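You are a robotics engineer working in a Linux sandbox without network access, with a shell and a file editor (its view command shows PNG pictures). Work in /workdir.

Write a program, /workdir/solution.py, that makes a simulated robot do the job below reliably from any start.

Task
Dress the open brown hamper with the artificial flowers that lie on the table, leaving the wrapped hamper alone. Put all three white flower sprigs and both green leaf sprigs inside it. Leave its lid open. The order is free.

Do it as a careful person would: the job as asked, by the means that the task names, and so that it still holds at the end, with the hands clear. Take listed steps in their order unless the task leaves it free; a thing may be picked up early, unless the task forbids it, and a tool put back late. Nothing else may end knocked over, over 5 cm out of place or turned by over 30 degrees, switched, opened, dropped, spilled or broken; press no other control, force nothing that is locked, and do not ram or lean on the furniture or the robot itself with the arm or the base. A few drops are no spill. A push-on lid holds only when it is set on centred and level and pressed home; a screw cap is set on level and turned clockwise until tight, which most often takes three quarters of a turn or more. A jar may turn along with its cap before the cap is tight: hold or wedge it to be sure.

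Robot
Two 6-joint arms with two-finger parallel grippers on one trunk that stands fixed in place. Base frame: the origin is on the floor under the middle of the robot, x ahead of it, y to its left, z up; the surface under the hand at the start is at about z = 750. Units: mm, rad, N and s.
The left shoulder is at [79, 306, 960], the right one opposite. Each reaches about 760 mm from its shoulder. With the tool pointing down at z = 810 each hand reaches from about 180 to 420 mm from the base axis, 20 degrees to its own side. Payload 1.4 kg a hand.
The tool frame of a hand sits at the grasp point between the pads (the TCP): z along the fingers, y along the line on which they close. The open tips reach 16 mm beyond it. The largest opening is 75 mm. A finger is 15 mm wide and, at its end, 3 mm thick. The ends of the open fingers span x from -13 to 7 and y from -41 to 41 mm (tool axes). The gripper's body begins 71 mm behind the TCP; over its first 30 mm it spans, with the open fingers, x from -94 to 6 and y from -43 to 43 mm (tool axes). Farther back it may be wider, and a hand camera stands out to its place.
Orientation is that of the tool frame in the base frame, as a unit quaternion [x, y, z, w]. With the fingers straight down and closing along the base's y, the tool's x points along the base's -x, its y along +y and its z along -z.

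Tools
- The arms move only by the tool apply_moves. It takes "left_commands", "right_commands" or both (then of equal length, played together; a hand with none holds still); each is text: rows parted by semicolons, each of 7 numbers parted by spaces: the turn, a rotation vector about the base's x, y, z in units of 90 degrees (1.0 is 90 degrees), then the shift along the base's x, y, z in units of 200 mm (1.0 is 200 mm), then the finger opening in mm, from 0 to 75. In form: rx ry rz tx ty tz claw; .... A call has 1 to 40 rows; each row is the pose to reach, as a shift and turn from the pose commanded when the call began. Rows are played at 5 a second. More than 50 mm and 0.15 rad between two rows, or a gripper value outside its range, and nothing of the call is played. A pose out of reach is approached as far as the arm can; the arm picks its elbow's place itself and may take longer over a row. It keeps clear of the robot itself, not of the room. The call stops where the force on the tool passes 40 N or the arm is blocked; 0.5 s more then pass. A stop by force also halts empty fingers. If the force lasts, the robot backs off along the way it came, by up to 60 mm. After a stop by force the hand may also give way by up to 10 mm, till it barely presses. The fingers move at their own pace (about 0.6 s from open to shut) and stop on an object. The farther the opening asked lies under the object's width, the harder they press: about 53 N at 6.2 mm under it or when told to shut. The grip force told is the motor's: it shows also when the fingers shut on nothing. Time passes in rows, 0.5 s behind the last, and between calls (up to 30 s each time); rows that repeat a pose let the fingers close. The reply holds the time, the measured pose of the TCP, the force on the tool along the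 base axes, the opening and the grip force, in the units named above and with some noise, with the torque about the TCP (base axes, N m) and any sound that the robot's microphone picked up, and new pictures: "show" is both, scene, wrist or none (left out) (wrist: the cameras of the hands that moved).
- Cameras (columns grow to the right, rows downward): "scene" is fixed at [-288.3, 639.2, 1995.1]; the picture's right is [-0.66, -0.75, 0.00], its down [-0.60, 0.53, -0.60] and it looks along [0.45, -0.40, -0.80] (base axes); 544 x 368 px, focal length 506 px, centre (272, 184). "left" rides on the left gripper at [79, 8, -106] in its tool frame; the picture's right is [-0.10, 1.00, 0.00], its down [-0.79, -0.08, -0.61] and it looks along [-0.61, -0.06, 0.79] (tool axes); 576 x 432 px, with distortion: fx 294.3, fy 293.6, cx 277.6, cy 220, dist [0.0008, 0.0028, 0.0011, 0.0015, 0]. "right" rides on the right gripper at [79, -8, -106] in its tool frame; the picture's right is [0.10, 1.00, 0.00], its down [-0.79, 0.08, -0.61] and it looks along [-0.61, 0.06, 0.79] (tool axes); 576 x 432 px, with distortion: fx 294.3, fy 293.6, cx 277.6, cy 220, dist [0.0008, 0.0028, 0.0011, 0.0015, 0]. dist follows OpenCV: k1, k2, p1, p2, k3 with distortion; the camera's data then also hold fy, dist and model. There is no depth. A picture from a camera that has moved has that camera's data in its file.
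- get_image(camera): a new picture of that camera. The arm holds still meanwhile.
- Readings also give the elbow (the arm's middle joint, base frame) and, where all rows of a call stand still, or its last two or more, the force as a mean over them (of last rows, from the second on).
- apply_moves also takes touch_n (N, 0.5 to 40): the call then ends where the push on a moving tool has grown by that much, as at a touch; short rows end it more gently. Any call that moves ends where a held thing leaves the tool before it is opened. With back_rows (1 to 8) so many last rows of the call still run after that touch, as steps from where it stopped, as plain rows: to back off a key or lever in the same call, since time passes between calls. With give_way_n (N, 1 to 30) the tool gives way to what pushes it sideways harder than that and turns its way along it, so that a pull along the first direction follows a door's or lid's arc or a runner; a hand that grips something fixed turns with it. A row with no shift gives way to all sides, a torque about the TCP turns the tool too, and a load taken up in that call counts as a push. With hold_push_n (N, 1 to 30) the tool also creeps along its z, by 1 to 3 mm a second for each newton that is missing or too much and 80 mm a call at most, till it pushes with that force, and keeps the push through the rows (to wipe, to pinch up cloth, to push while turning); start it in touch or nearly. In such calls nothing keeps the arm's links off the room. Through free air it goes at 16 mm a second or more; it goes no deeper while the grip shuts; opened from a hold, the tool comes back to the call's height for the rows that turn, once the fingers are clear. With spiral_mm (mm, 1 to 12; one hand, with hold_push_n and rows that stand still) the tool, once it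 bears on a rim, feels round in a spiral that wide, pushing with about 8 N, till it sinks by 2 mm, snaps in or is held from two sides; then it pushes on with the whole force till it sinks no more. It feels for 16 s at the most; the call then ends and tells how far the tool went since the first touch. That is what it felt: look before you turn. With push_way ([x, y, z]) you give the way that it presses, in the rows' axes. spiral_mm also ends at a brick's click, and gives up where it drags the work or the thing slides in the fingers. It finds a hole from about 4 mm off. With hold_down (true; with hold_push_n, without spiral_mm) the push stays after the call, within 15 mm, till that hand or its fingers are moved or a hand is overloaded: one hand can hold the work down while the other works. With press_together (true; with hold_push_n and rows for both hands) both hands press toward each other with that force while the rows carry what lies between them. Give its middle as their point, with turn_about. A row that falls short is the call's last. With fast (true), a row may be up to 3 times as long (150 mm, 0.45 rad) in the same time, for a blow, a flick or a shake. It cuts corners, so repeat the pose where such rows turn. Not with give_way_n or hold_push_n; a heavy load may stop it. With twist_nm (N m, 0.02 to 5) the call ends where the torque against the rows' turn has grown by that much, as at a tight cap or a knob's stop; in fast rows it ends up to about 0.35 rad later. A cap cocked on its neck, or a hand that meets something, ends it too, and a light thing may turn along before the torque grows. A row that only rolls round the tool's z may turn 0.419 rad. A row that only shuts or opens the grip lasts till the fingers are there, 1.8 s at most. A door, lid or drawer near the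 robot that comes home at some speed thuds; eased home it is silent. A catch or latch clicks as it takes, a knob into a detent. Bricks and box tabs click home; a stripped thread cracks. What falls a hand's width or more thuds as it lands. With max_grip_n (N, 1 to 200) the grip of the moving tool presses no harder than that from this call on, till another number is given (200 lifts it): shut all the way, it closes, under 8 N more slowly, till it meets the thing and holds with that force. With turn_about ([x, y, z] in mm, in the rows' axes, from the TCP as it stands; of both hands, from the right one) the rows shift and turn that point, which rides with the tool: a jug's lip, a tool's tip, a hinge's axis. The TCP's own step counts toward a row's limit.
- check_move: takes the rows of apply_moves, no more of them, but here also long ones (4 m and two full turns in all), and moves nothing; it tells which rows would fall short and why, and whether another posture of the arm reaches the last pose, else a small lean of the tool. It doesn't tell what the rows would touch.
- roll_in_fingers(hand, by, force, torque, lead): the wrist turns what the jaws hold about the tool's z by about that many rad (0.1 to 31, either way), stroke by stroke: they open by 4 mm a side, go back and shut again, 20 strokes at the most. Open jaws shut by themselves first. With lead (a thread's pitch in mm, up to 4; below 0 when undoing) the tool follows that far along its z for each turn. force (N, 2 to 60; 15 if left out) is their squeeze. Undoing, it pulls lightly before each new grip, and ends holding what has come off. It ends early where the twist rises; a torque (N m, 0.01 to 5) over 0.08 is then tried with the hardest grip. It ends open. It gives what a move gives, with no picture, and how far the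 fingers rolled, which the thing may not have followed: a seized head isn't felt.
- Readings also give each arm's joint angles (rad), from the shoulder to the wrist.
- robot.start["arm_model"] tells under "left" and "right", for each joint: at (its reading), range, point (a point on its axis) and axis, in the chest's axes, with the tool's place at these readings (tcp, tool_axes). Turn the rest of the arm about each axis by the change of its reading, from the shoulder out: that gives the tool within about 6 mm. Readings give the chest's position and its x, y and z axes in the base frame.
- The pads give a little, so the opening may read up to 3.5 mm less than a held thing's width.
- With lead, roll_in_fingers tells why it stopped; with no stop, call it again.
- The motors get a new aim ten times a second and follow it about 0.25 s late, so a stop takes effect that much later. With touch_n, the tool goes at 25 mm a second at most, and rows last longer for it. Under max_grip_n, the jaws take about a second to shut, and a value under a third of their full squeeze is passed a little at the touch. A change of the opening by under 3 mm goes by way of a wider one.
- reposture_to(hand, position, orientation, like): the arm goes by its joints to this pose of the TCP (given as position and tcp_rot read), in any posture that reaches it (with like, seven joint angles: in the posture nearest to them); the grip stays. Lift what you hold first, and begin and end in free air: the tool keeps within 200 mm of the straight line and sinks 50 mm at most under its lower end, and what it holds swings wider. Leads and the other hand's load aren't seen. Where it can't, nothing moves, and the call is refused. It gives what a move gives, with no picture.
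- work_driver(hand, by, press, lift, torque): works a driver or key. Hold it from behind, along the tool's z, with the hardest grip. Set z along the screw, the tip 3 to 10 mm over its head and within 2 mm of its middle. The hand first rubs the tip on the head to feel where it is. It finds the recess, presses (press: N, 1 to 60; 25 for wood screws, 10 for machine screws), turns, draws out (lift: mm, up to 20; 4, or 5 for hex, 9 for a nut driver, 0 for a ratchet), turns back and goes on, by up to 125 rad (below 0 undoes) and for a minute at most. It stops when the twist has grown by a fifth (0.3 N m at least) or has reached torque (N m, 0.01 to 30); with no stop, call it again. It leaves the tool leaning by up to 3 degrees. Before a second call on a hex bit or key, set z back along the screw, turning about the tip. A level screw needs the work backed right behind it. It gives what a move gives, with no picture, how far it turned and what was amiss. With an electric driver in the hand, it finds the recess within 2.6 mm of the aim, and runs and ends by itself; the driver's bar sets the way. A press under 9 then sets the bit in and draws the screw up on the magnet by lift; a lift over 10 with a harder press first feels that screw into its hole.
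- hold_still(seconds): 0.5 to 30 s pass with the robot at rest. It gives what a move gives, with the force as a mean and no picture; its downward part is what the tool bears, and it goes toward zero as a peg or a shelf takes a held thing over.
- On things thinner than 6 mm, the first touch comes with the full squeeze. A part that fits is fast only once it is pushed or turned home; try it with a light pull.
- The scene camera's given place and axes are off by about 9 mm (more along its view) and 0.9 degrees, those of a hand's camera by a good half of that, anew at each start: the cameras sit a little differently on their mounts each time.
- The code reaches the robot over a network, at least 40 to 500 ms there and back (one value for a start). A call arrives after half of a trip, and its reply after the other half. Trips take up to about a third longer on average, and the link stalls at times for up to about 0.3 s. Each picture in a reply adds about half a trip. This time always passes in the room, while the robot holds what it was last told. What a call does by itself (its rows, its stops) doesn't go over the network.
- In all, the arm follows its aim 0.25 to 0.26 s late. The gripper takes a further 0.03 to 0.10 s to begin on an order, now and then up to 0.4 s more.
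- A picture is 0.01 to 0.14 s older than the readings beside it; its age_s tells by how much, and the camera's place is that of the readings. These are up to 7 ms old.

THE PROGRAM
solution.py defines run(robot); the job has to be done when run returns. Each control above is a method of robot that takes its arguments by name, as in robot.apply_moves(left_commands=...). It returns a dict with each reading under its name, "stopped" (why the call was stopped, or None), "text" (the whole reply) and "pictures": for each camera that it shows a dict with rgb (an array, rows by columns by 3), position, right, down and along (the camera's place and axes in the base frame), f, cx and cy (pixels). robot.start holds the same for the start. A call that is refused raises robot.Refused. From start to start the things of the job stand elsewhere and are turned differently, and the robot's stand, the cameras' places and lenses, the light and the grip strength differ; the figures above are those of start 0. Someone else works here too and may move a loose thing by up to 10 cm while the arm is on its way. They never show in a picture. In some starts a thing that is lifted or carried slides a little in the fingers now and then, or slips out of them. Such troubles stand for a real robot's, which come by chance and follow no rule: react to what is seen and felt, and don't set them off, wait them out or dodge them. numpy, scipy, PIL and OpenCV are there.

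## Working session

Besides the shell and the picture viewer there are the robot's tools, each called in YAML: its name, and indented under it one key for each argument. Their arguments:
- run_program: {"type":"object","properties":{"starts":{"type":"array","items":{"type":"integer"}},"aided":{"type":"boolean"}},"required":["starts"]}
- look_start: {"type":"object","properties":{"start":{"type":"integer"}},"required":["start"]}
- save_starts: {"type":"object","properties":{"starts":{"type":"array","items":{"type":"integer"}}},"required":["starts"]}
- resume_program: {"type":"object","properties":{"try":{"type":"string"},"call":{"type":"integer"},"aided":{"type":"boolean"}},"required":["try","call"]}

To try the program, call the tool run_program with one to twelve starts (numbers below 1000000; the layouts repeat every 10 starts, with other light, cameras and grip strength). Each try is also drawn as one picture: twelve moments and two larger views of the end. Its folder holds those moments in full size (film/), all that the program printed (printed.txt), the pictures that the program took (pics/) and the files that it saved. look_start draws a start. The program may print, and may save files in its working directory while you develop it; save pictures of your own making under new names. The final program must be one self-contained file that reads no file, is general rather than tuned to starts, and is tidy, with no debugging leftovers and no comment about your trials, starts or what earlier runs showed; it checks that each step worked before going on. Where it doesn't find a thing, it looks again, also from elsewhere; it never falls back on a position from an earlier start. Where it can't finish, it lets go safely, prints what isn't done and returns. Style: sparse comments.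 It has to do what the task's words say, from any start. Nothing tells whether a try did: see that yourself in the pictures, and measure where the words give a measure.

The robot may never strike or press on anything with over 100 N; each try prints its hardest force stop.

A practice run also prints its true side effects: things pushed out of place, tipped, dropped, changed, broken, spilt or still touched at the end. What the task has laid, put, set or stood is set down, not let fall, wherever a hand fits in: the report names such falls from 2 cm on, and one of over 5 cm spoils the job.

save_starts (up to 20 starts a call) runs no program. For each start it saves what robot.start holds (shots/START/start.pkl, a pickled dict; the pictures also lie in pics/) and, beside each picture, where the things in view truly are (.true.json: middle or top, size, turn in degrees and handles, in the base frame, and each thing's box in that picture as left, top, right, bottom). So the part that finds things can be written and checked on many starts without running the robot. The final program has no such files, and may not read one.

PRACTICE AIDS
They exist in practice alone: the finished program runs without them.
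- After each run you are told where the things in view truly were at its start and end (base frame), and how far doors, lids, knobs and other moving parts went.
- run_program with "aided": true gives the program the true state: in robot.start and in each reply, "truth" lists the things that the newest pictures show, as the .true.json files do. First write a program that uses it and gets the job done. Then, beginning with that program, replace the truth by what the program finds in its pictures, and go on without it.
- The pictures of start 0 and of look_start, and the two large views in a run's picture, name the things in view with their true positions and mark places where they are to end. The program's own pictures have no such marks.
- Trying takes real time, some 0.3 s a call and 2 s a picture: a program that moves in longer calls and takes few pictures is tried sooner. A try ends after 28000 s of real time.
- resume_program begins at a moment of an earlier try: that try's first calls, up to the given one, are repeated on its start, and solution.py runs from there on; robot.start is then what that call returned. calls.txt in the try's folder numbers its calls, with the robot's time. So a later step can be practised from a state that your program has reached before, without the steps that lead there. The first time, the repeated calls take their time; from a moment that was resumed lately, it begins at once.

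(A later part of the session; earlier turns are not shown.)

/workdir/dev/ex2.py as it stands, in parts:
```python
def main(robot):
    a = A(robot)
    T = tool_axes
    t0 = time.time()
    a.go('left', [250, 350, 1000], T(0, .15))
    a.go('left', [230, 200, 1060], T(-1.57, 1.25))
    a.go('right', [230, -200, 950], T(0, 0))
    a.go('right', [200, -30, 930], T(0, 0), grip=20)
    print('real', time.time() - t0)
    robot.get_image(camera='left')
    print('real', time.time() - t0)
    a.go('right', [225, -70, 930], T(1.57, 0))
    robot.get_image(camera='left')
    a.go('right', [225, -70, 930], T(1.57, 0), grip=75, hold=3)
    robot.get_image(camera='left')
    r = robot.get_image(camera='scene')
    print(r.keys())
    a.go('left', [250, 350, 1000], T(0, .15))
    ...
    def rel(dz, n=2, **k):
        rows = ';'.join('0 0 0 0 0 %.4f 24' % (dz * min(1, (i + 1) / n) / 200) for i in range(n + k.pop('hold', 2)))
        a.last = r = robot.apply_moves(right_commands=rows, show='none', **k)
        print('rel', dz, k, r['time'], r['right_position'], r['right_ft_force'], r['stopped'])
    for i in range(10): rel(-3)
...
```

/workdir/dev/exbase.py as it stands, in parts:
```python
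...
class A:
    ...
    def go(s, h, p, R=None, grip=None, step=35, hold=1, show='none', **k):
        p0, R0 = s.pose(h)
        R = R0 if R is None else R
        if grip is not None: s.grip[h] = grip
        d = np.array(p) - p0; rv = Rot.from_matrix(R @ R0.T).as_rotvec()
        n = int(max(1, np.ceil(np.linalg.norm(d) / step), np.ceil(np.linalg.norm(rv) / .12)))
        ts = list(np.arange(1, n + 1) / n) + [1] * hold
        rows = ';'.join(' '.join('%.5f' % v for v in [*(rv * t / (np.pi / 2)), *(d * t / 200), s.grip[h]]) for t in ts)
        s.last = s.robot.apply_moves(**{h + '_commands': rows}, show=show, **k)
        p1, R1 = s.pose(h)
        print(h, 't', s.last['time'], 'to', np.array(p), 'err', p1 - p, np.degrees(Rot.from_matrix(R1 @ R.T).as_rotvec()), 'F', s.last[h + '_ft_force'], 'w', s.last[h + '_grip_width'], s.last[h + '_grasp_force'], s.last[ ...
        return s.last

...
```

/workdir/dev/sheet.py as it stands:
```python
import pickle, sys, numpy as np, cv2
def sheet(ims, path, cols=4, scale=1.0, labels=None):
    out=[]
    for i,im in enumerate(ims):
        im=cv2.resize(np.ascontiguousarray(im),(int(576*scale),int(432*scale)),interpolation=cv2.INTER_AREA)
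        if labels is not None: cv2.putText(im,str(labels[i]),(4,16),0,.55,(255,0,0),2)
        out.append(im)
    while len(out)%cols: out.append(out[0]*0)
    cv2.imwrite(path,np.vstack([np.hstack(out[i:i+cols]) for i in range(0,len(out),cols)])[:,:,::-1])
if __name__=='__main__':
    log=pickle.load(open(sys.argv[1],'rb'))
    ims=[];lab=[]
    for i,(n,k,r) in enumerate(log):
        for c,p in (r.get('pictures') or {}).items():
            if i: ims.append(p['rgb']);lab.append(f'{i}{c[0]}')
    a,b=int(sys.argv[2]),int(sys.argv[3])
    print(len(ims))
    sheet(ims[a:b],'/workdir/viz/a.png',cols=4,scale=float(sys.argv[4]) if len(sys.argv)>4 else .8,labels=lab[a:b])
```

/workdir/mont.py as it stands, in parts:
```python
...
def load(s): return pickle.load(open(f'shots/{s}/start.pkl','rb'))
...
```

run_program:
  starts: [5]
  aided: true

```text
start 5: the program ran to its end; ended at 90 s after 49 calls; force stops 0; side effects: none; picture: runs/003_start5/film.png
truly, at the start (base frame, mm): white flower sprig middle [528.0, 400.0, 757.0], turned 48.0 degrees; brown hamper middle [467.0, 49.0, 812.0], turned -145.0 degrees; white flower sprig middle [550.0, 352.0, 755.0], turned -90.0 degrees; white flower sprig middle [490.0, -252.0, 757.0], turned -3.0 degrees; leaf sprig middle [506.0, -150.0, 755.0], turned -90.0 degrees; leaf sprig middle [569.0, -289.0, 756.0], turned 4.0 degrees; tea tin lid middle [645.0, -470.0, 857.0], turned -90.0 degrees; tea tin middle [645.0, -470.0, 806.0], turned -90.0 degrees; lid middle [645.0, -555.0, 849.0], turned -90.0 degrees; large brocade gift tub middle [754.0, -308.0, 900.0], turned 7.0 degrees; lemon tart box middle [753.0, -254.0, 887.0], turned 5.0 degrees; sponge middle [670.0, 560.0, 766.0];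 orange marmalade jar middle [645.0, -555.0, 801.0], turned -90.0 degrees; prayer mat case middle [755.0, -161.0, 954.0], turned 21.0 degrees; lid middle [645.0, -640.0, 842.0], turned -90.0 degrees; honey jar middle [645.0, -640.0, 798.0], turned -90.0 degrees
truly, at the end (base frame, mm): white flower sprig middle [528.0, 400.0, 757.0], turned 48.0 degrees; brown hamper middle [467.0, 49.0, 812.0], turned -145.0 degrees; white flower sprig middle [550.0, 352.0, 755.0], turned -90.0 degrees; white flower sprig middle [490.0, -252.0, 757.0], turned -3.0 degrees; leaf sprig middle [506.0, -150.0, 755.0], turned -90.0 degrees; leaf sprig middle [569.0, -289.0, 756.0], turned 4.0 degrees; brown hamper lid middle [577.0, 125.0, 971.0], turned to 110.0 degrees (shut 0.0, open 110.0); tea tin lid middle [645.0, -470.0, 857.0], turned -90.0 degrees
truly, parts that move: brown hamper lid turns from 0 (shut) to 110 (open) degrees: 110 at the start, 110 to 110 on the way, 110 at the end; packed hamper lid turns from 0 (shut) to 110 (open) degrees: 109.5 at the start, 109.5 to 109.5 on the way, 109.5 at the end
330.4, 765.2] [-3.2, 0.7, 8.4] None
rel -3 {} 39.8 [400.0, -330.3, 765.1] [-3.4, 0.2, 11.6] None
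rel -3 {} 41.3 [400.0, -330.3, 764.9] [-3.7, -0.4, 13.5] None
rel 3 {} 42.8 [400.0, -330.4, 765.1] [-3.2, 0.7, 10.8] None
rel 3 {} 44.4 [400.0, -330.6, 765.2] [-4.1, 0.9, 10.1] None
rel 3 {} 46.1 [400.0, -330.5, 765.4] [-3.1, 1.5, 6.9] None
rel 3 {} 47.7 [400.0, -330.4, 765.6] [-1.4, 0.1, 7.1] None
rel 30 {} 49.3 [392.2, -329.9, 778.5] [-0.2, 1.2, -3.2] None
rel -50 {'touch_n': 3} 50.4 [392.6, -329.6, 778.2] [0.6, 0.4, -0.2] stopped in row 2 (right hand): the force on the tool changed by as much as was asked; the commanded pose now lies on the row's line, as far along as the tool got
rel -5 {} 51.9 [394.8, -329.9, 777.4] [0.5, 0.1, 1.0] None
rel 35 {} 53.5 [388.6, -329.5, 802.7] [-0.6, -0.4, -2.2] None
rel -50 {'touch_n': 5} 56.5 [395.4, -329.6, 766.3] [0.4, -0.7, 0.4] stopped in row 10 (right hand): the force on the tool changed by as much as was asked; the commanded pose now lies on the row's line, as far along as the tool got
rel -5 {} 58.0 [395.6, -329.6, 766.0] [-0.3, 0.2, 3.2] None
rel 35 {} 59.6 [390.4, -329.0, 789.4] [-0.1, 0.4, -2.2] None
rel -50 {'touch_n': 8} 62.4 [397.2, -329.0, 766.7] [-0.9, -0.6, 0.4] stopped in row 10 (right hand): the force on the tool changed by as much as was asked; the commanded pose now lies on the row's line, as far along as the tool got
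rel -5 {} 63.9 [397.3, -329.6, 766.0] [-1.4, -0.3, 2.7] None
rel 35 {} 65.4 [390.8, -328.9, 790.0] [0.6, 0.1, -2.9] None
rel -20 {} 67.0 [399.3, -329.6, 781.0] [0.1, -0.7, 0.7] None
rel 0 {'hold_push_n': 4} 69.4 [398.8, -329.8, 765.5] [-1.6, 0.2, 5.6] None
rel 0 {'hold_push_n': 4} 71.8 [398.8, -330.0, 765.4] [-1.5, 1.3, 7.4] None
rel 0 {} 73.4 [398.8, -330.0, 765.4] [-0.9, 0.2, 6.8] None
rel 60 {} 75.1 [392.3, -329.4, 807.8] [-0.9, 0.6, -2.1] None
real 102.97294116020203
right t 77.2 to [ 420 -250 1000] err [ 3.6 -1.  -1.4] [0.1 0.2 0.2] F [0.1, -0.4, -1.4] w 75.0 0.1 None
right t 79.8 to [ 400 -100 1000] err [-0.7 -1.5  8.2] [ 0.6 -0.9 -0.7] F [-4.8, -2.7, -2.8] w 75.0 0.0 None
right t 82.5 to [ 300 -250 1000] err [ 3.3  4.9 -2.1] [0.5 0.1 1.1] F [2.3, 1.3, 2.4] w 75.0 0.1 None
left t 84.7 to [ 420  380 1000] err [-2.3  0.9  0.5] [ 0.   0.1 -0.3] F [-7.4, -0.5, -3.6] w 75.0 0.0 None
left t 87.4 to [ 380  300 1000] err [ 5.   0.6 -1.9] [ 0.1 -0.   0.6] F [3.9, 1.2, 2.4] w 75.0 0.1 None
left t 89.7 to [ 300  130 1020] err [-4.2 -0.5 -0.1] [-0.1  0.3 -0.9] F [-1.4, 1.9, -1.8] w 75.0 0.1 None
```

```bash
cd /workdir; ls runs; cut -c1-140 runs/003*/printed.txt
```

```text
002_start0
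003_start5
left t 2.2 to [ 250  350 1000] err [ 2.1  1.3 -0.1] [ 0.  -0.6 -0.3] F [1.2, 1.4, 0.8] w 75.0 0.1 None
left t 5.4 to [ 230  200 1060] err [  6.1  41.1 -17.7] [14.6 13.7 23.1] F [0.2, -0.3, 0.7] w 75.0 0.1 None
right t 7.5 to [ 230 -200  950] err [ 2.5  1.5 -0.4] [ 0.1 -0.3  0.2] F [2.5, 0.2, 1.4] w 75.0 0.0 None
right t 9.5 to [200 -30 930] err [-2.2 -3.7  2. ] [-0.1  0.3 -0.1] F [-2.3, -4.7, -0.7] w 20.4 0.1 None
real 11.25188422203064
real 14.247111082077026
right t 13.6 to [225 -70 930] err [ 0.2  2.5 -3.3] [-0.6  0.4 -0.6] F [3.1, 4.3, 0.4] w 20.4 0.1 None
right t 15.5 to [225 -70 930] err [ 0.   0.1 -0.2] [ 0.2 -0.   0.5] F [0.4, 1.6, 0.4] w 74.8 0.1 None
dict_keys(['stopped', 'text', 'taken', 'truth', 'pictures'])
left t 19.4 to [ 250  350 1000] err [-3.8 -2.2 -1. ] [-0.4  0.3 -0.1] F [-3.5, 1.5, -2.9] w 75.0 0.0 None
right t 23.1 to [ 400 -330  900] err [-2.8 -0.1  2.9] [-0.6 -0.7  0.7] F [-3.9, 0.8, -1.0] w 24.0 0.1 None
right t 24.9 to [ 400 -330  800] err [4.8 0.1 4.7] [-0.1 -0.3  0. ] F [-0.3, 0.8, 1.7] w 24.0 0.0 None
right t 26.0 to [ 400 -330  778] err [-1.5 -0.2 -1.2] [ 0.1  0.1 -0.2] F [-4.0, 0.7, 2.3] w 24.0 0.0 None
rel -3 {} 27.5 [398.9, -330.3, 774.4] [-1.0, 1.5, 0.9] None
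rel -3 {} 29.1 [399.5, -330.4, 771.0] [0.1, -0.2, 2.3] None
rel -3 {} 30.6 [399.9, -330.4, 768.1] [0.0, 0.9, 1.9] None
rel -3 {} 32.1 [399.8, -330.2, 766.1] [0.2, 0.0, 2.5] None
rel -3 {} 33.6 [399.9, -330.3, 765.9] [-2.8, 0.8, 5.5] None
rel -3 {} 35.2 [399.9, -330.1, 765.8] [-0.8, 0.2, 6.7] None
rel -3 {} 36.7 [399.9, -330.4, 765.6] [-4.1, 0.4, 7.9] None
rel -3 {} 38.2 [400.0, -330.4, 765.2] [-3.2, 0.7, 8.4] None
rel -3 {} 39.8 [400.0, -330.3, 765.1] [-3.4, 0.2, 11.6] None
rel -3 {} 41.3 [400.0, -330.3, 764.9] [-3.7, -0.4, 13.5] None
rel 3 {} 42.8 [400.0, -330.4, 765.1] [-3.2, 0.7, 10.8] None
rel 3 {} 44.4 [400.0, -330.6, 765.2] [-4.1, 0.9, 10.1] None
rel 3 {} 46.1 [400.0, -330.5, 765.4] [-3.1, 1.5, 6.9] None
rel 3 {} 47.7 [400.0, -330.4, 765.6] [-1.4, 0.1, 7.1] None
rel 30 {} 49.3 [392.2, -329.9, 778.5] [-0.2, 1.2, -3.2] None
rel -50 {'touch_n': 3} 50.4 [392.6, -329.6, 778.2] [0.6, 0.4, -0.2] stopped in row 2 (right hand): the force on the tool changed by as much 
rel -5 {} 51.9 [394.8, -329.9, 777.4] [0.5, 0.1, 1.0] None
rel 35 {} 53.5 [388.6, -329.5, 802.7] [-0.6, -0.4, -2.2] None
rel -50 {'touch_n': 5} 56.5 [395.4, -329.6, 766.3] [0.4, -0.7, 0.4] stopped in row 10 (right hand): the force on the tool changed by as much
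rel -5 {} 58.0 [395.6, -329.6, 766.0] [-0.3, 0.2, 3.2] None
rel 35 {} 59.6 [390.4, -329.0, 789.4] [-0.1, 0.4, -2.2] None
rel -50 {'touch_n': 8} 62.4 [397.2, -329.0, 766.7] [-0.9, -0.6, 0.4] stopped in row 10 (right hand): the force on the tool changed by as muc
rel -5 {} 63.9 [397.3, -329.6, 766.0] [-1.4, -0.3, 2.7] None
rel 35 {} 65.4 [390.8, -328.9, 790.0] [0.6, 0.1, -2.9] None
rel -20 {} 67.0 [399.3, -329.6, 781.0] [0.1, -0.7, 0.7] None
rel 0 {'hold_push_n': 4} 69.4 [398.8, -329.8, 765.5] [-1.6, 0.2, 5.6] None
rel 0 {'hold_push_n': 4} 71.8 [398.8, -330.0, 765.4] [-1.5, 1.3, 7.4] None
rel 0 {} 73.4 [398.8, -330.0, 765.4] [-0.9, 0.2, 6.8] None
rel 60 {} 75.1 [392.3, -329.4, 807.8] [-0.9, 0.6, -2.1] None
real 102.97294116020203
right t 77.2 to [ 420 -250 1000] err [ 3.6 -1.  -1.4] [0.1 0.2 0.2] F [0.1, -0.4, -1.4] w 75.0 0.1 None
right t 79.8 to [ 400 -100 1000] err [-0.7 -1.5  8.2] [ 0.6 -0.9 -0.7] F [-4.8, -2.7, -2.8] w 75.0 0.0 None
right t 82.5 to [ 300 -250 1000] err [ 3.3  4.9 -2.1] [0.5 0.1 1.1] F [2.3, 1.3, 2.4] w 75.0 0.1 None
left t 84.7 to [ 420  380 1000] err [-2.3  0.9  0.5] [ 0.   0.1 -0.3] F [-7.4, -0.5, -3.6] w 75.0 0.0 None
left t 87.4 to [ 380  300 1000] err [ 5.   0.6 -1.9] [ 0.1 -0.   0.6] F [3.9, 1.2, 2.4] w 75.0 0.1 None
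left t 89.7 to [ 300  130 1020] err [-4.2 -0.5 -0.1] [-0.1  0.3 -0.9] F [-1.4, 1.9, -1.8] w 75.0 0.1 None
```

```bash
cd /workdir && cat > dev/cam.py <<'EOF'
import numpy as np, cv2
def proj(pic,P):
    d=np.asarray(P,float)-pic['position'];z=d@pic['along']
    return np.stack([pic['cx']+pic['f']*(d@pic['right'])/z,pic['cy']+pic.get('fy',pic['f'])*(d@pic['down'])/z],-1),z
def ray(pic,uv):
    uv=np.asarray(uv,float)
    return ((uv[...,:1]-pic['cx'])/pic['f'])*pic['right']+((uv[...,1:]-pic['cy'])/pic.get('fy',pic['f']))*pic['down']+pic['along']
EOF
cd dev && python3 - <<'EOF'
from kin import *
from cam import *
import pickle
log=pickle.load(open('../runs/003_start5/log.pkl','rb'))
ims=[]
for i,(n,k,r) in enumerate(log):
    if n!='get_image' or k['camera']!='left': continue
    st=log[i-1][2];pic=r['pictures']['left']
    p=np.array(st['right_position']);R=Rot.from_quat(st['right_tcp_rot']).as_matrix()
    S=3
    im=(255*(pic['rgb']/255.)**.55).astype(np.uint8)
    im=cv2.resize(im,None,fx=S,fy=S,interpolation=cv2.INTER_CUBIC)
    ax=0 if not ims else 1
    for a in range(-100,101,50):
        for z in range(0,-301,-50):
            P=np.zeros(3);P[ax]=a;P[2]=z
            if ax==1:P[0]=-44 if z<-60 else 0
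            uv,_=proj(pic,p+R@P);u=tuple((uv*S+1).astype(int))
            cv2.circle(im,u,3,(255,0,0),-1)
            if a==0: cv2.putText(im,str(z),u,0,.5,(255,255,0),1)
            elif z==0: cv2.putText(im,str(a),u,0,.5,(255,255,0),1)
    ims.append(im)
out=np.hstack([cv2.rotate(i,cv2.ROTATE_180)[200:1296,400:1300] for i in ims[:2]])
cv2.imwrite('../viz/a.png',out[:,:,::-1])
EOF
```

```text
(no output)
```

View /workdir/viz/a.png

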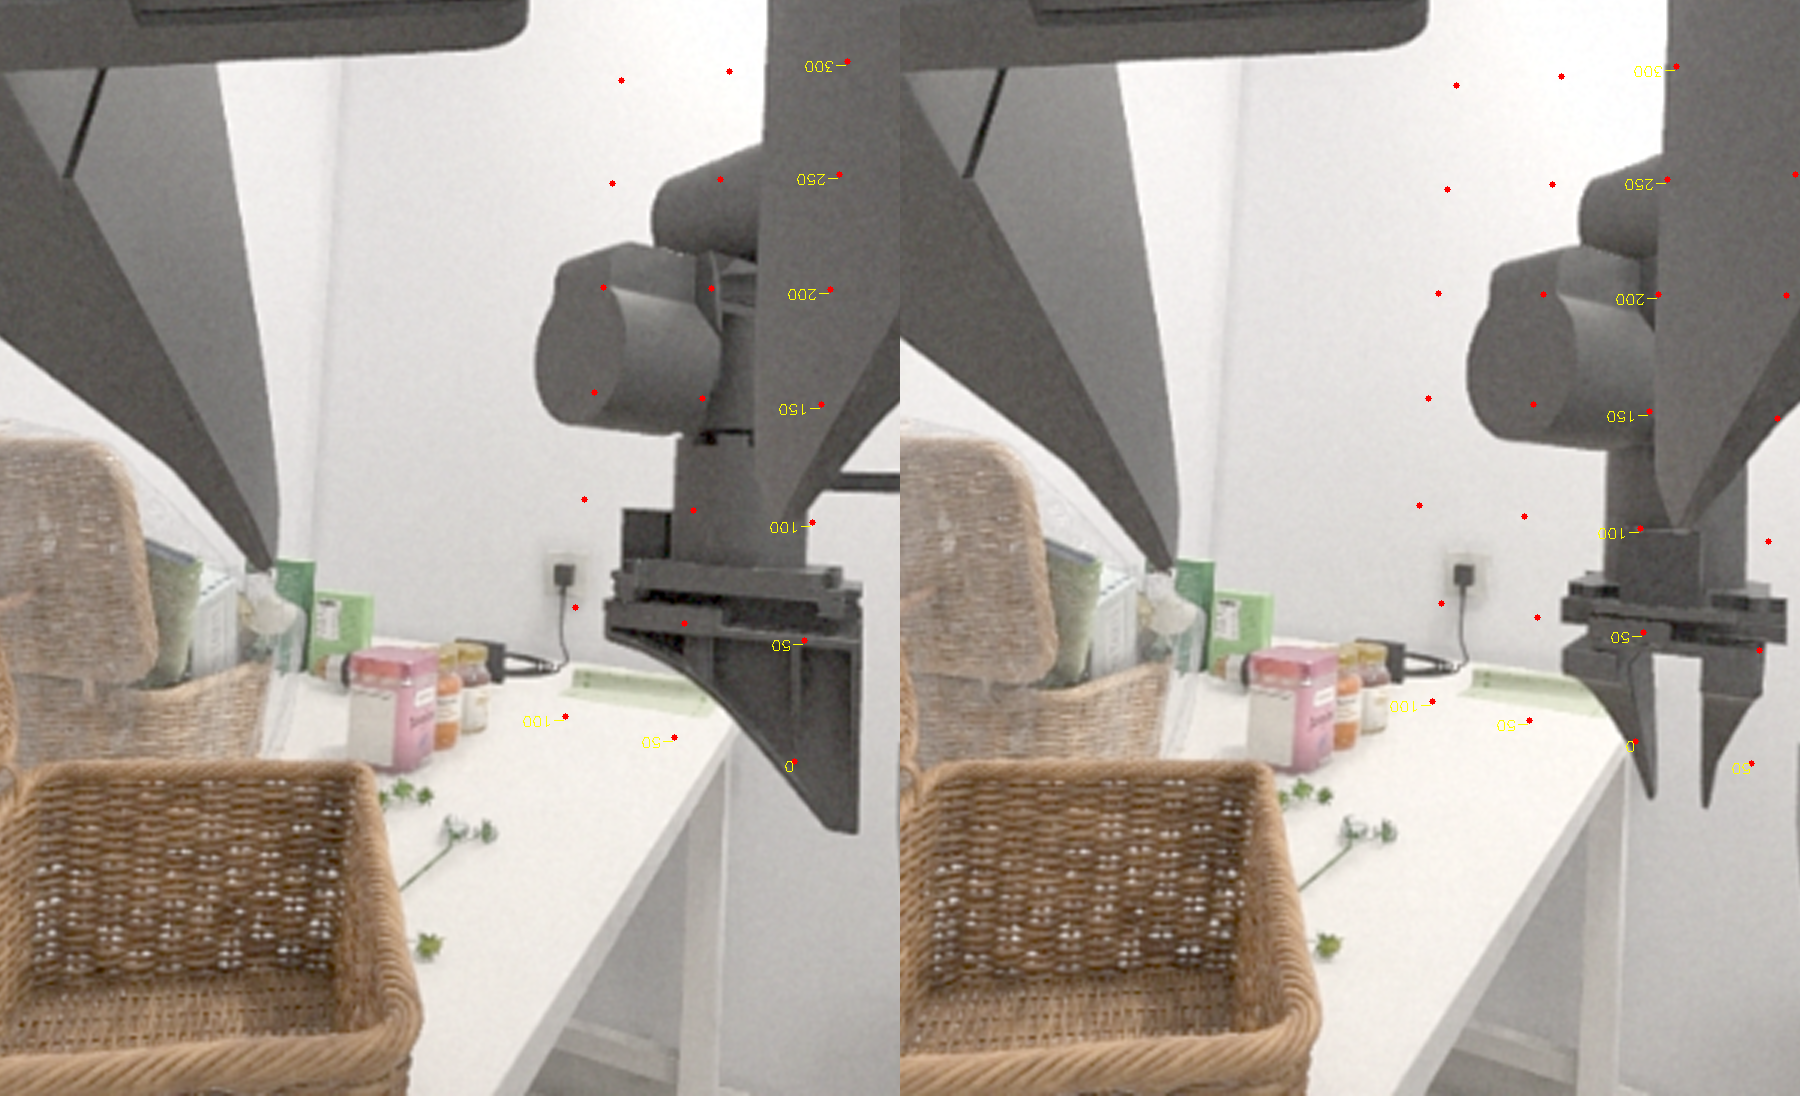

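```bash
cd /workdir/dev && cat > see0.py <<'EOF'
import numpy as np, cv2
def balanced(rgb):
    im = rgb.astype(np.float32) + 4
    flat = im[::4, ::4].reshape(-1, 3)
    lo, hi = flat.min(1), flat.max(1)
    grey = flat[(lo > .72 * hi) & (lo > 70) & (hi < 255)]
    if len(grey) > 50:
        im /= np.median(grey / grey.mean(1, keepdims=True), 0)
    return im

def ramp(v, a, b):
    return np.clip((v - a) / (b - a), 0, 1)

def wicker(im):
    r, g, b = cv2.split(np.log(cv2.GaussianBlur(im, (0, 0), 1.2)))
    warm, red = r - b, (r - g) / np.maximum(r - b, .1)
    return ramp(warm, .25, .5) * ramp(red, .2, .35) * ramp(red, .9, .75)
EOF
python3 - <<'EOF'
from see0 import *
from sheet import sheet
import pickle
ims=[]
for s in range(20):
    p=pickle.load(open(f'../shots/{s}/start.pkl','rb'))['pictures']['scene']
    w=wicker(balanced(p['rgb']))
    g=p['rgb'].mean(2)*.5
    ims.append(np.dstack([g+(255-g)*w,g+(255-g)*w,g*(1-w)]).astype(np.uint8))
sheet(ims,'../viz/a.png',cols=5,scale=.62,labels=range(20))
EOF
```

```text
(no output)
```

View /workdir/viz/a.png

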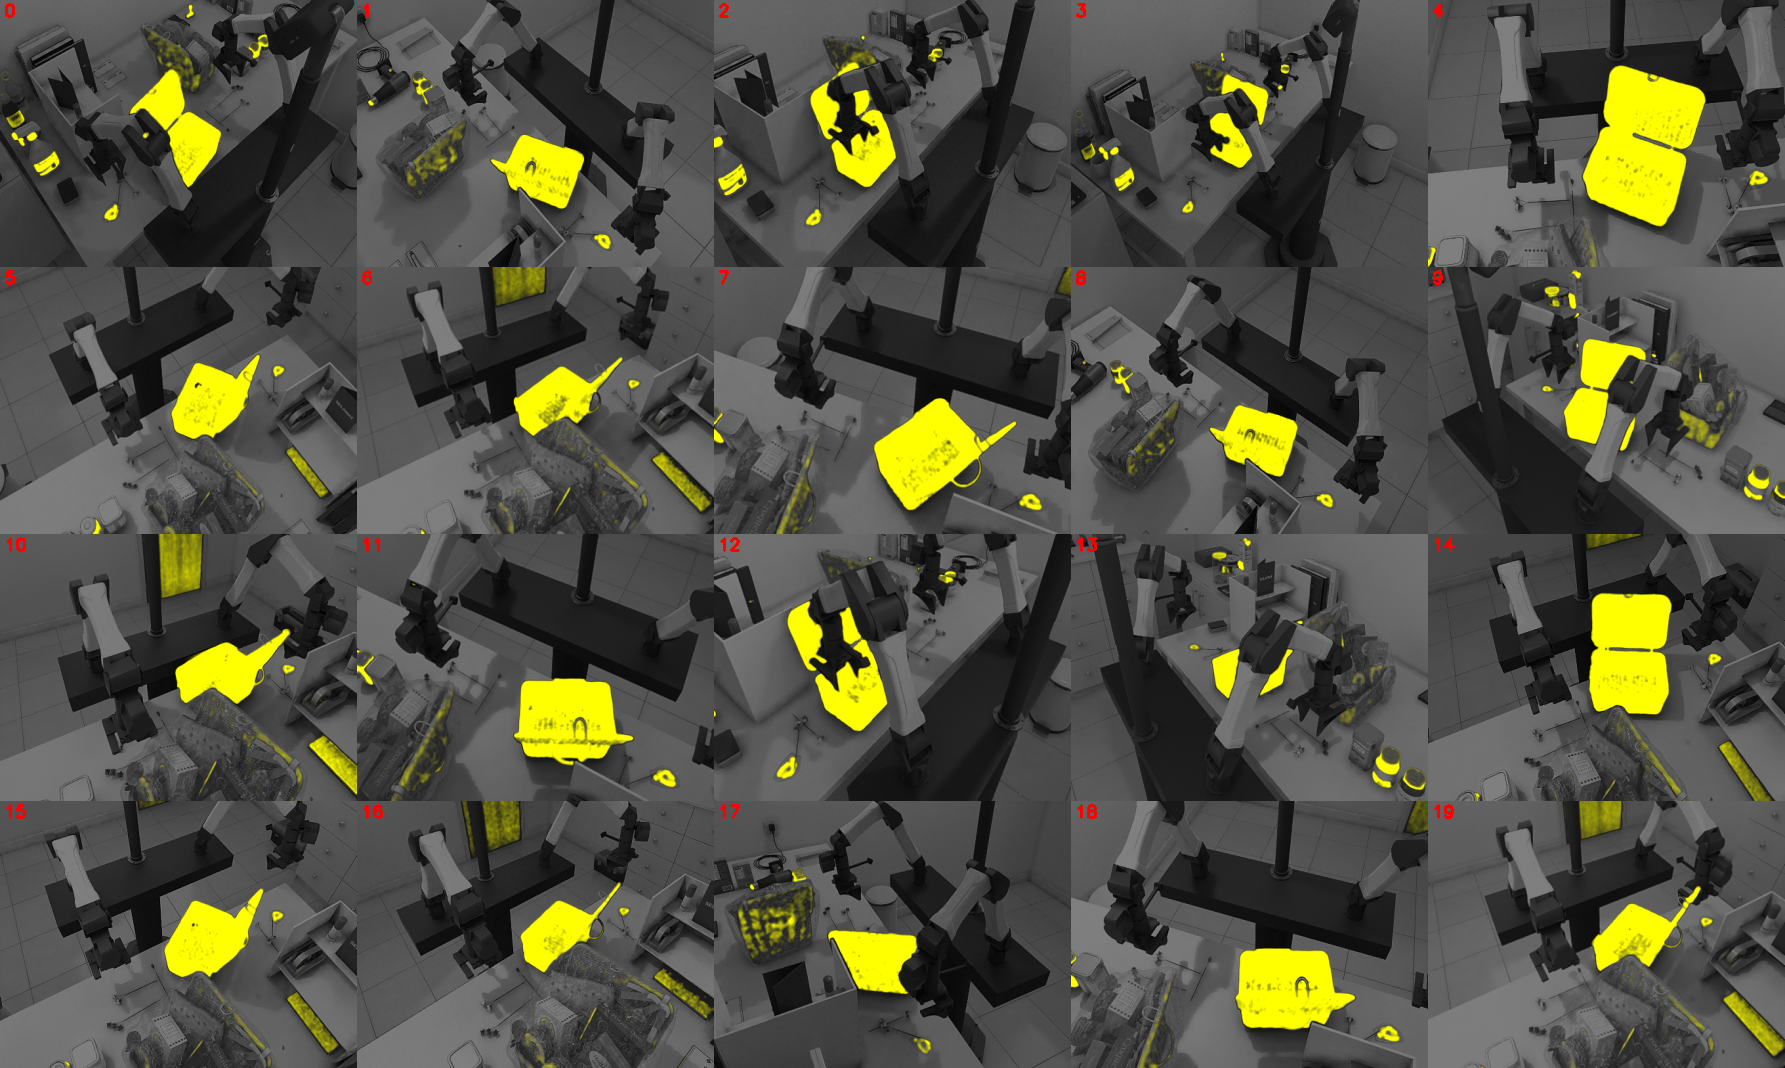

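```bash
cd /workdir/dev && cat > spr0.py <<'EOF'
import numpy as np, cv2
from see0 import *
from cam import *
TABLE = 750.

def disc(n):
    return cv2.getStructuringElement(cv2.MORPH_ELLIPSE, (n, n))

def top_view(pic, im, z):
    """The picture laid flat at height z, 1 mm a pixel; column = x, row = y."""
    h, w = im.shape[:2]
    d = ray(pic, np.stack(np.meshgrid(np.linspace(0, w, 9), np.linspace(0, h, 9)), -1).reshape(-1, 2))
    d /= np.linalg.norm(d, axis=1, keepdims=True)
    rise = pic['position'][2] - z
    far = min(2.6 * rise, 650.)
    hit = pic['position'][:2] + d[:, :2] * np.minimum(rise / np.maximum(-d[:, 2], 1e-3), far)[:, None]
    lo, hi = np.floor(hit.min(0)), np.ceil(hit.max(0))
    X, Y = np.meshgrid(np.arange(lo[0], hi[0]), np.arange(lo[1], hi[1]))
    P = np.dstack([X, Y, np.full_like(X, z)])
    uv, depth = proj(pic, P)
    seen = (depth > 10) & (uv[..., 0] > 1) & (uv[..., 0] < w - 2) & (uv[..., 1] > 1) & (uv[..., 1] < h - 2)
    seen &= np.linalg.norm(P - pic['position'], axis=-1) < far
    flat = cv2.remap(im, uv.astype(np.float32), None, cv2.INTER_LINEAR, borderMode=cv2.BORDER_REPLICATE)
    return flat, seen, lo

def maps(pic):
    im = balanced(pic['rgb'])
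    flat, seen, lo = top_view(pic, cv2.GaussianBlur(im, (0, 0), .7), TABLE + 4)
    log = np.log(cv2.GaussianBlur(flat, (0, 0), .7))
    back = cv2.morphologyEx(log, cv2.MORPH_CLOSE, disc(13))
    r, g, b = cv2.split(log)
    green = g - (r + b) / 2
    leafy = (green > .06) & (g - r > .02) & (g - b > .03) & seen
    dark = (back - log)[..., 0]
    return flat, seen, lo, green, leafy, dark, back
EOF
python3 - <<'EOF'
from spr0 import *
from sheet import sheet
import pickle
ims=[]
L=pickle.load(open('../runs/003_start5/log.pkl','rb'))
L2=pickle.load(open('../runs/002_start0/log.pkl','rb'))
pics=[pickle.load(open(f'../shots/{s}/start.pkl','rb'))['pictures'][h] for s,h in((2,'right'),(0,'left'),(7,'left'))]
pics+=[L[-6][2]['pictures']['right'],L[-3][2]['pictures']['left'],L2[2][2]['pictures']['right'],L2[10][2]['pictures']['right'],L2[22][2]['pictures']['right']]
for p in pics:
    flat,seen,lo,green,leafy,dark,back=maps(p)
    v=(flat*seen[...,None]).clip(0,255).astype(np.uint8)
    v[leafy]=(0,0,255);v[leafy&(dark>.2)]=(255,0,0)
    o=np.zeros((700,600,3),np.uint8);v=v[max(0,(len(v)-700)//2):][:700,:600];o[:len(v),:v.shape[1]]=v
    ims.append(o)
im=np.vstack([np.hstack(ims[:4]),np.hstack(ims[4:])])
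cv2.imwrite('../viz/a.png',cv2.resize(im,None,fx=.78,fy=.78,interpolation=cv2.INTER_AREA)[:,:,::-1])
EOF
```

```text
(no output)
```

View /workdir/viz/a.png

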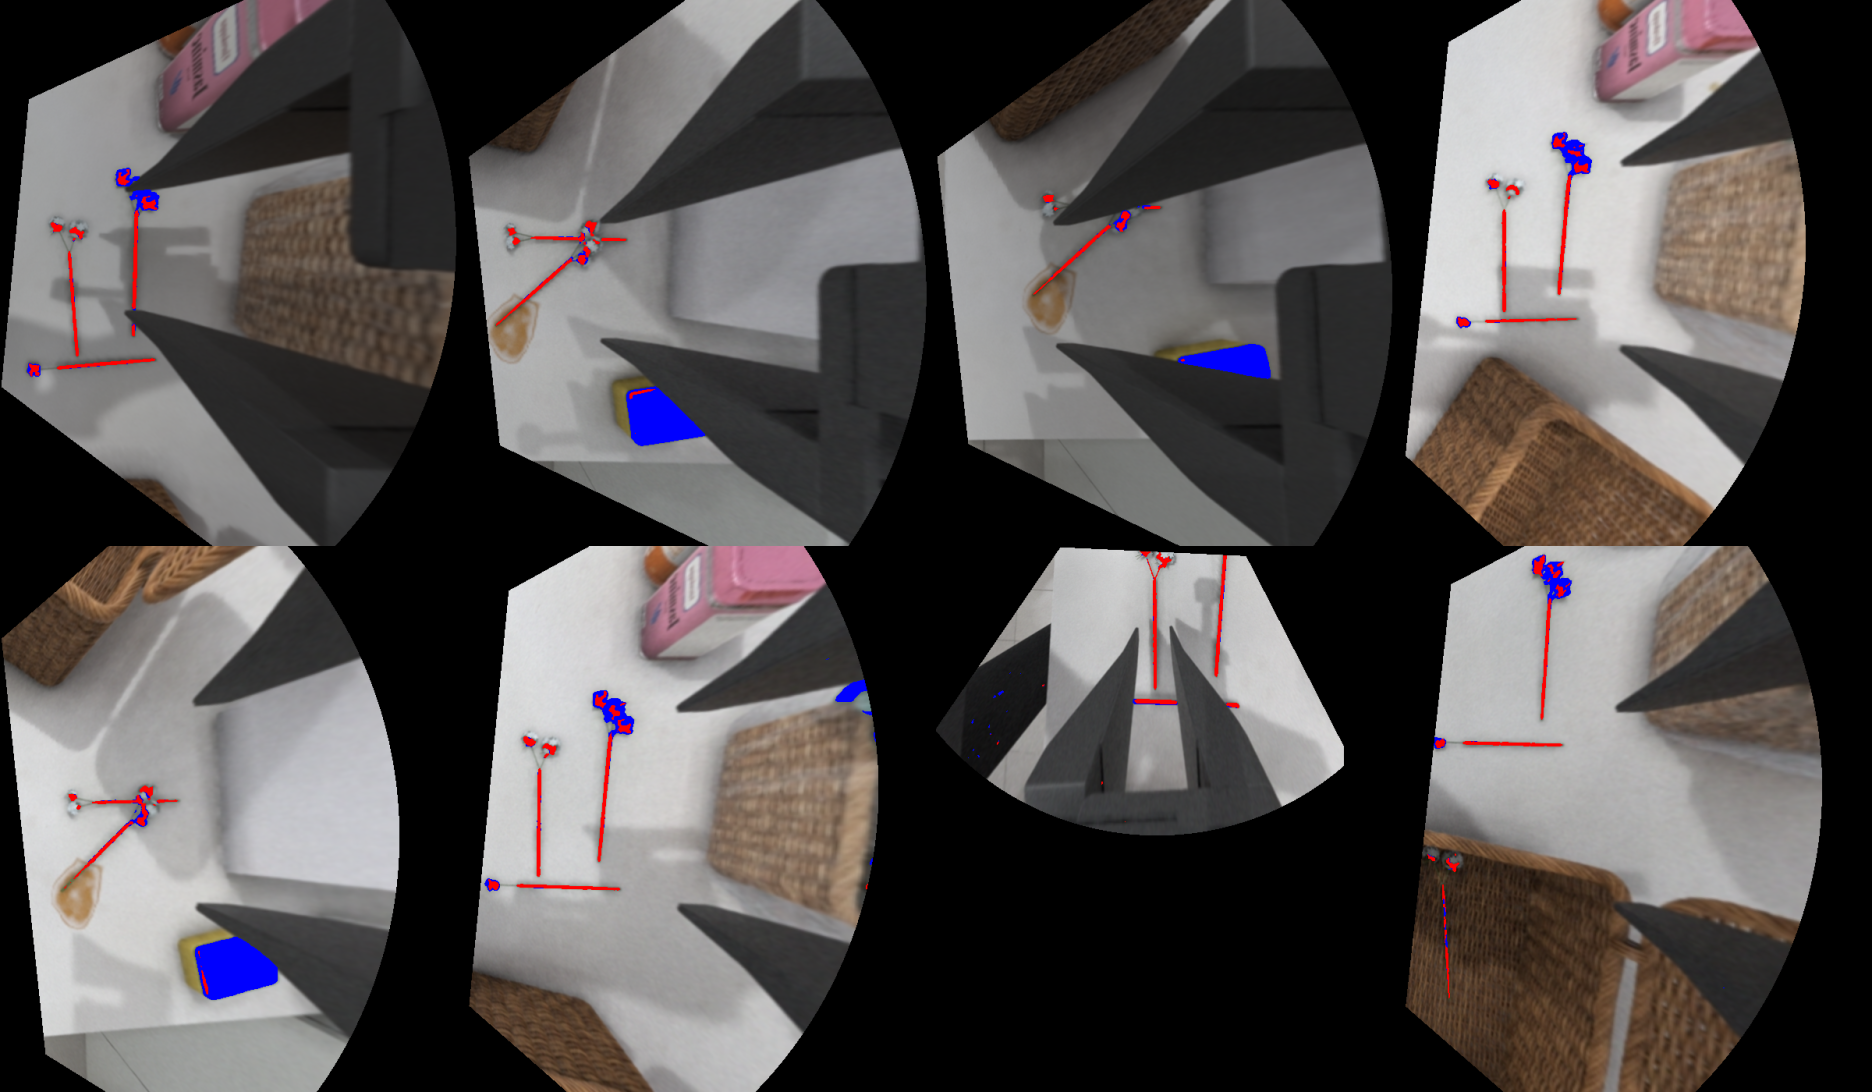

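```bash
cd /workdir/dev && cat > ham0.py <<'EOF'
import numpy as np, cv2, pickle, json
from scipy.optimize import least_squares
from kin import *
from see0 import *
from cam import *
def rounded(a,b,r):
    t=np.radians([0,30,60,90]);c=np.stack([a-r+r*np.cos(t),b-r+r*np.sin(t)],1)
    return np.vstack([c*s for s in([1,1],[-1,1],[-1,-1],[1,-1])])
def shape(s):
    a,b,r,top,a0,b0,r0,lx,lz,ll,lb,lt,lr=s
    ring=lambda a,b,r,z:np.c_[rounded(a,b,r),np.full(16,z)]
    body=np.vstack([ring(a-5,b-5,r-5,top),ring(a,b,r,top-7),ring(a0,b0,r0,0)])
    u=np.array([np.cos(np.radians(110)),0,np.sin(np.radians(110))]);n=np.array([-u[2],0,u[0]])
    lid=[]
    for k,e in((-1,4),(0,0),(1,4)):
        q=rounded(ll-e,lb-e,lr-e);lid.append([lx,0,lz]+q[:,:1]*u+q[:,1:]*[0,1,0]+k*lt*n)
    return np.vstack([body,*lid])
def world(P,h):
    c,s=np.cos(h[2]),np.sin(h[2]);return P@np.array([[c,s,0],[-s,c,0],[0,0,1]])+[h[0],h[1],750]
def moved(pic,e):
    R=Rot.from_rotvec(e[:3]).as_matrix();o=dict(pic)
    for k in('right','down','along'):o[k]=R@pic[k]
    o['position']=pic['position']+e[3:6];return o
def fingers(pic,p,R,g):
    m=np.zeros(pic['rgb'].shape[:2],np.uint8);w=g/2
    parts=[np.array([[6,w,16],[-10,w+3,16],[6,w,-55],[6,w+30,-38],[6,w+30,-55],[-95,w+30,-45],[-95,w,-45]])*[1,s,1] for s in(1,-1)]
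    parts.append(np.array([[x,y,z] for x in(6,-94) for y in(-50,50) for z in(-50,-75)]))
    for P in parts: cv2.fillConvexPoly(m,cv2.convexHull(proj(pic,p+P@R.T)[0].astype(np.int32)),1)
    return cv2.dilate(m,np.ones((27,27),np.uint8))>0
def edges(pic,mask,occ,P,W):
    uv,z=proj(pic,P);uv=uv.astype(np.float32);H,Wd=mask.shape
    groups=[np.flatnonzero((z>20)&((np.arange(len(P))<48)==k)) for k in(1,0)]
    hulls=[g[cv2.convexHull(uv[g],returnPoints=False)[:,0]] for g in groups if len(g)>2]
    out=[]
    for k,h in enumerate(hulls):
        for i,j in zip(h,np.roll(h,-1)):
            L=np.linalg.norm(uv[j]-uv[i])
            if L<3:continue
            n=np.array([uv[j,1]-uv[i,1],uv[i,0]-uv[j,0]])/L
            m=min(60,max(1,int(L/9)))
            for t in (np.arange(m)+.5)/m:
                c=uv[i]*(1-t)+uv[j]*t
                if not(4<c[0]<Wd-5 and 4<c[1]<H-5) or occ[int(c[1]),int(c[0])]:continue
                if len(hulls)>1 and cv2.pointPolygonTest(uv[hulls[1-k]],tuple(map(float,c)),True)>-3:continue
                s=np.arange(-W-4,W+5);q=(c+s[:,None]*n).astype(np.float32)
                v=cv2.remap(mask,q[None],None,cv2.INTER_LINEAR,borderMode=cv2.BORDER_REPLICATE)[0]
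                st=np.convolve(v,[-1,-1,-1,-1,0,1,1,1,1],'valid')/4
                b=np.argmax(st*(1-.4*(s[4:-4]/W)**2));e=c+s[4+b]*n
                if st[b]<.6 or not(0<=e[0]<Wd and 0<=e[1]<H) or occ[int(e[1]),int(e[0])]:continue
                t3=t*z[i]/(t*z[i]+(1-t)*z[j])
                out.append((i,j,t3,*n,e@n))
    return np.array(out).reshape(-1,6)
def resid(pic,P,E):
    X=P[E[:,0].astype(int)]*(1-E[:,2:3])+P[E[:,1].astype(int)]*E[:,2:3]
    return (proj(pic,X)[0]*E[:,3:5]).sum(1)-E[:,5]
def draw(pic,P):
    im=pic['rgb'].copy();uv,z=proj(pic,P)
    for g in(slice(0,48),slice(48,None)):
        q=uv[g][z[g]>20]
        if len(q)>2:cv2.polylines(im,[cv2.convexHull(q.astype(np.int32))],True,(0,255,255),1)
    return im
EOF
cat > fit0.py <<'EOF'
from ham0 import *
from sheet import sheet
np.set_printoptions(precision=1,suppress=True,linewidth=200)
HP={0:(304,102,-169),1:(398,138,-153),2:(400,134,-177),3:(453,121,93),4:(422,-1,-27),5:(467,49,-145),6:(453,45,-166),7:(445,81,-122),8:(391,136,-161),9:(423,13,-154)}
V=[]
def add(r,c,s,st=None):
    pic=r['pictures'][c];st=st or r
    occ=np.zeros(pic['rgb'].shape[:2],bool) if c=='scene' else fingers(pic,np.array(st[c+'_position']),Rot.from_quat(st[c+'_tcp_rot']).as_matrix(),st[c+'_grip_width'])
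    h=np.array(HP[s%10],float);h[2]=np.radians(h[2])
    V.append((pic,wicker(balanced(pic['rgb'])),occ,h,c))
for s in (4,7,11,14,18,1,5,19): add(pickle.load(open(f'../shots/{s}/start.pkl','rb')),'scene',s)
L=pickle.load(open('../runs/003_start5/log.pkl','rb'));L2=pickle.load(open('../runs/002_start0/log.pkl','rb'))
for i,c in((-5,'right'),(-2,'left'),(-1,'left')):add(L[i][2],c,5)
for i,c in((5,'right'),(6,'right'),(22,'right'),(25,'left'),(1,'left')):add(L2[i][2],c,0)
s0=np.array([97,141.5,25,125,82,126,20,-134,221,97,141.5,7,25.])
x=np.r_[s0,np.zeros(6*len(V))];ns=len(s0)
sig=np.concatenate([[.01]*3+[6]*3 if v[4]=='scene' else [.05]*3+[6]*3 for v in V])
for W in(30,22,14,8,5,4):
    E=[edges(moved(v[0],x[ns+6*i:]),v[1],v[2],world(shape(x[:ns]),v[3]),W if v[4]!='scene' else max(4,W//2)) for i,v in enumerate(V)]
    def f(x):
        S=shape(x[:ns]);r=np.concatenate([resid(moved(v[0],x[ns+6*i:]),world(S,v[3]),E[i]) for i,v in enumerate(V)])
        k=W/4;r=r/np.sqrt(1+abs(r)/k)
        return np.r_[r/2,x[ns:]/sig,(x[:ns]-s0)/8]
    x=least_squares(f,x,x_scale=np.r_[np.ones(ns)*5,sig],max_nfev=10).x
print(x[:ns])
for i,v in enumerate(V):
    e=x[ns+6*i:][:6];print(v[4],np.degrees(e[:3]),e[3:],len(E[i]),np.median(abs(resid(moved(v[0],e),world(shape(x[:ns]),v[3]),E[i]))).round(2))
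ims=[]
for i,v in enumerate(V):
    im=draw(moved(v[0],x[ns+6*i:]),world(shape(x[:ns]),v[3]));im[cv2.Canny(v[2].astype(np.uint8)*255,1,2)>0]=(255,0,0);ims.append(im)
sheet(ims[:4]+ims[8:],'../viz/a.png',cols=4,scale=.8)
EOF
time python3 fit0.py
```

```text
[  98.3  141.    25.4  127.4   85.6  129.9   19.  -133.8  223.1   97.1  141.8    4.    37.5]
scene [-0.2 -0.1 -0.1] [-1.3 -0.9 -4. ] 88 0.05
scene [-0.   0.2  0.6] [-1.9 -3.7  3.4] 57 0.91
scene [-0.2 -0.   0.2] [-0.3 -1.7 -3.3] 56 0.08
scene [-0.4 -0.4 -0.1] [ 3.4 -3.   0.5] 78 0.97
scene [-0.2  0.2  0.1] [-0.3 -1.9  0.1] 55 0.06
scene [-0.5 -0.2  0.2] [ 0.3 -3.1 -0.5] 43 0.09
scene [-0.8 -0.   0.4] [ 0.5 -3.6  0.1] 45 0.05
scene [-0.1 -0.3  0.1] [ 0.1 -0.6 -2. ] 40 0.06
right [0.5 0.  1. ] [-6.2 -6.2  4.8] 67 0.08
left [-0.9 -3.   1.6] [ 1.4 -2.7 -1.8] 48 0.09
left [-3.3 -1.7  1.6] [ 1.4 -6.2 -4.5] 96 0.1
right [-3.5  0.2 -1.7] [  3.1 -10.8  -1.3] 53 0.09
right [-3.3 -0.5 -1.5] [  3.9 -11.8  -3.9] 78 0.99
right [-3.6  1.3 -1.3] [-0.4 -0.7 -1.5] 55 0.03
left [ 1.8 -0.1 -0.8] [-1.1  4.8  0.1] 37 0.08
left [ 2.   1.  -0.2] [-1.2  1.1  0.5] 49 0.05
real	0m5.299s
user	0m9.185s
sys	0m0.156s
```

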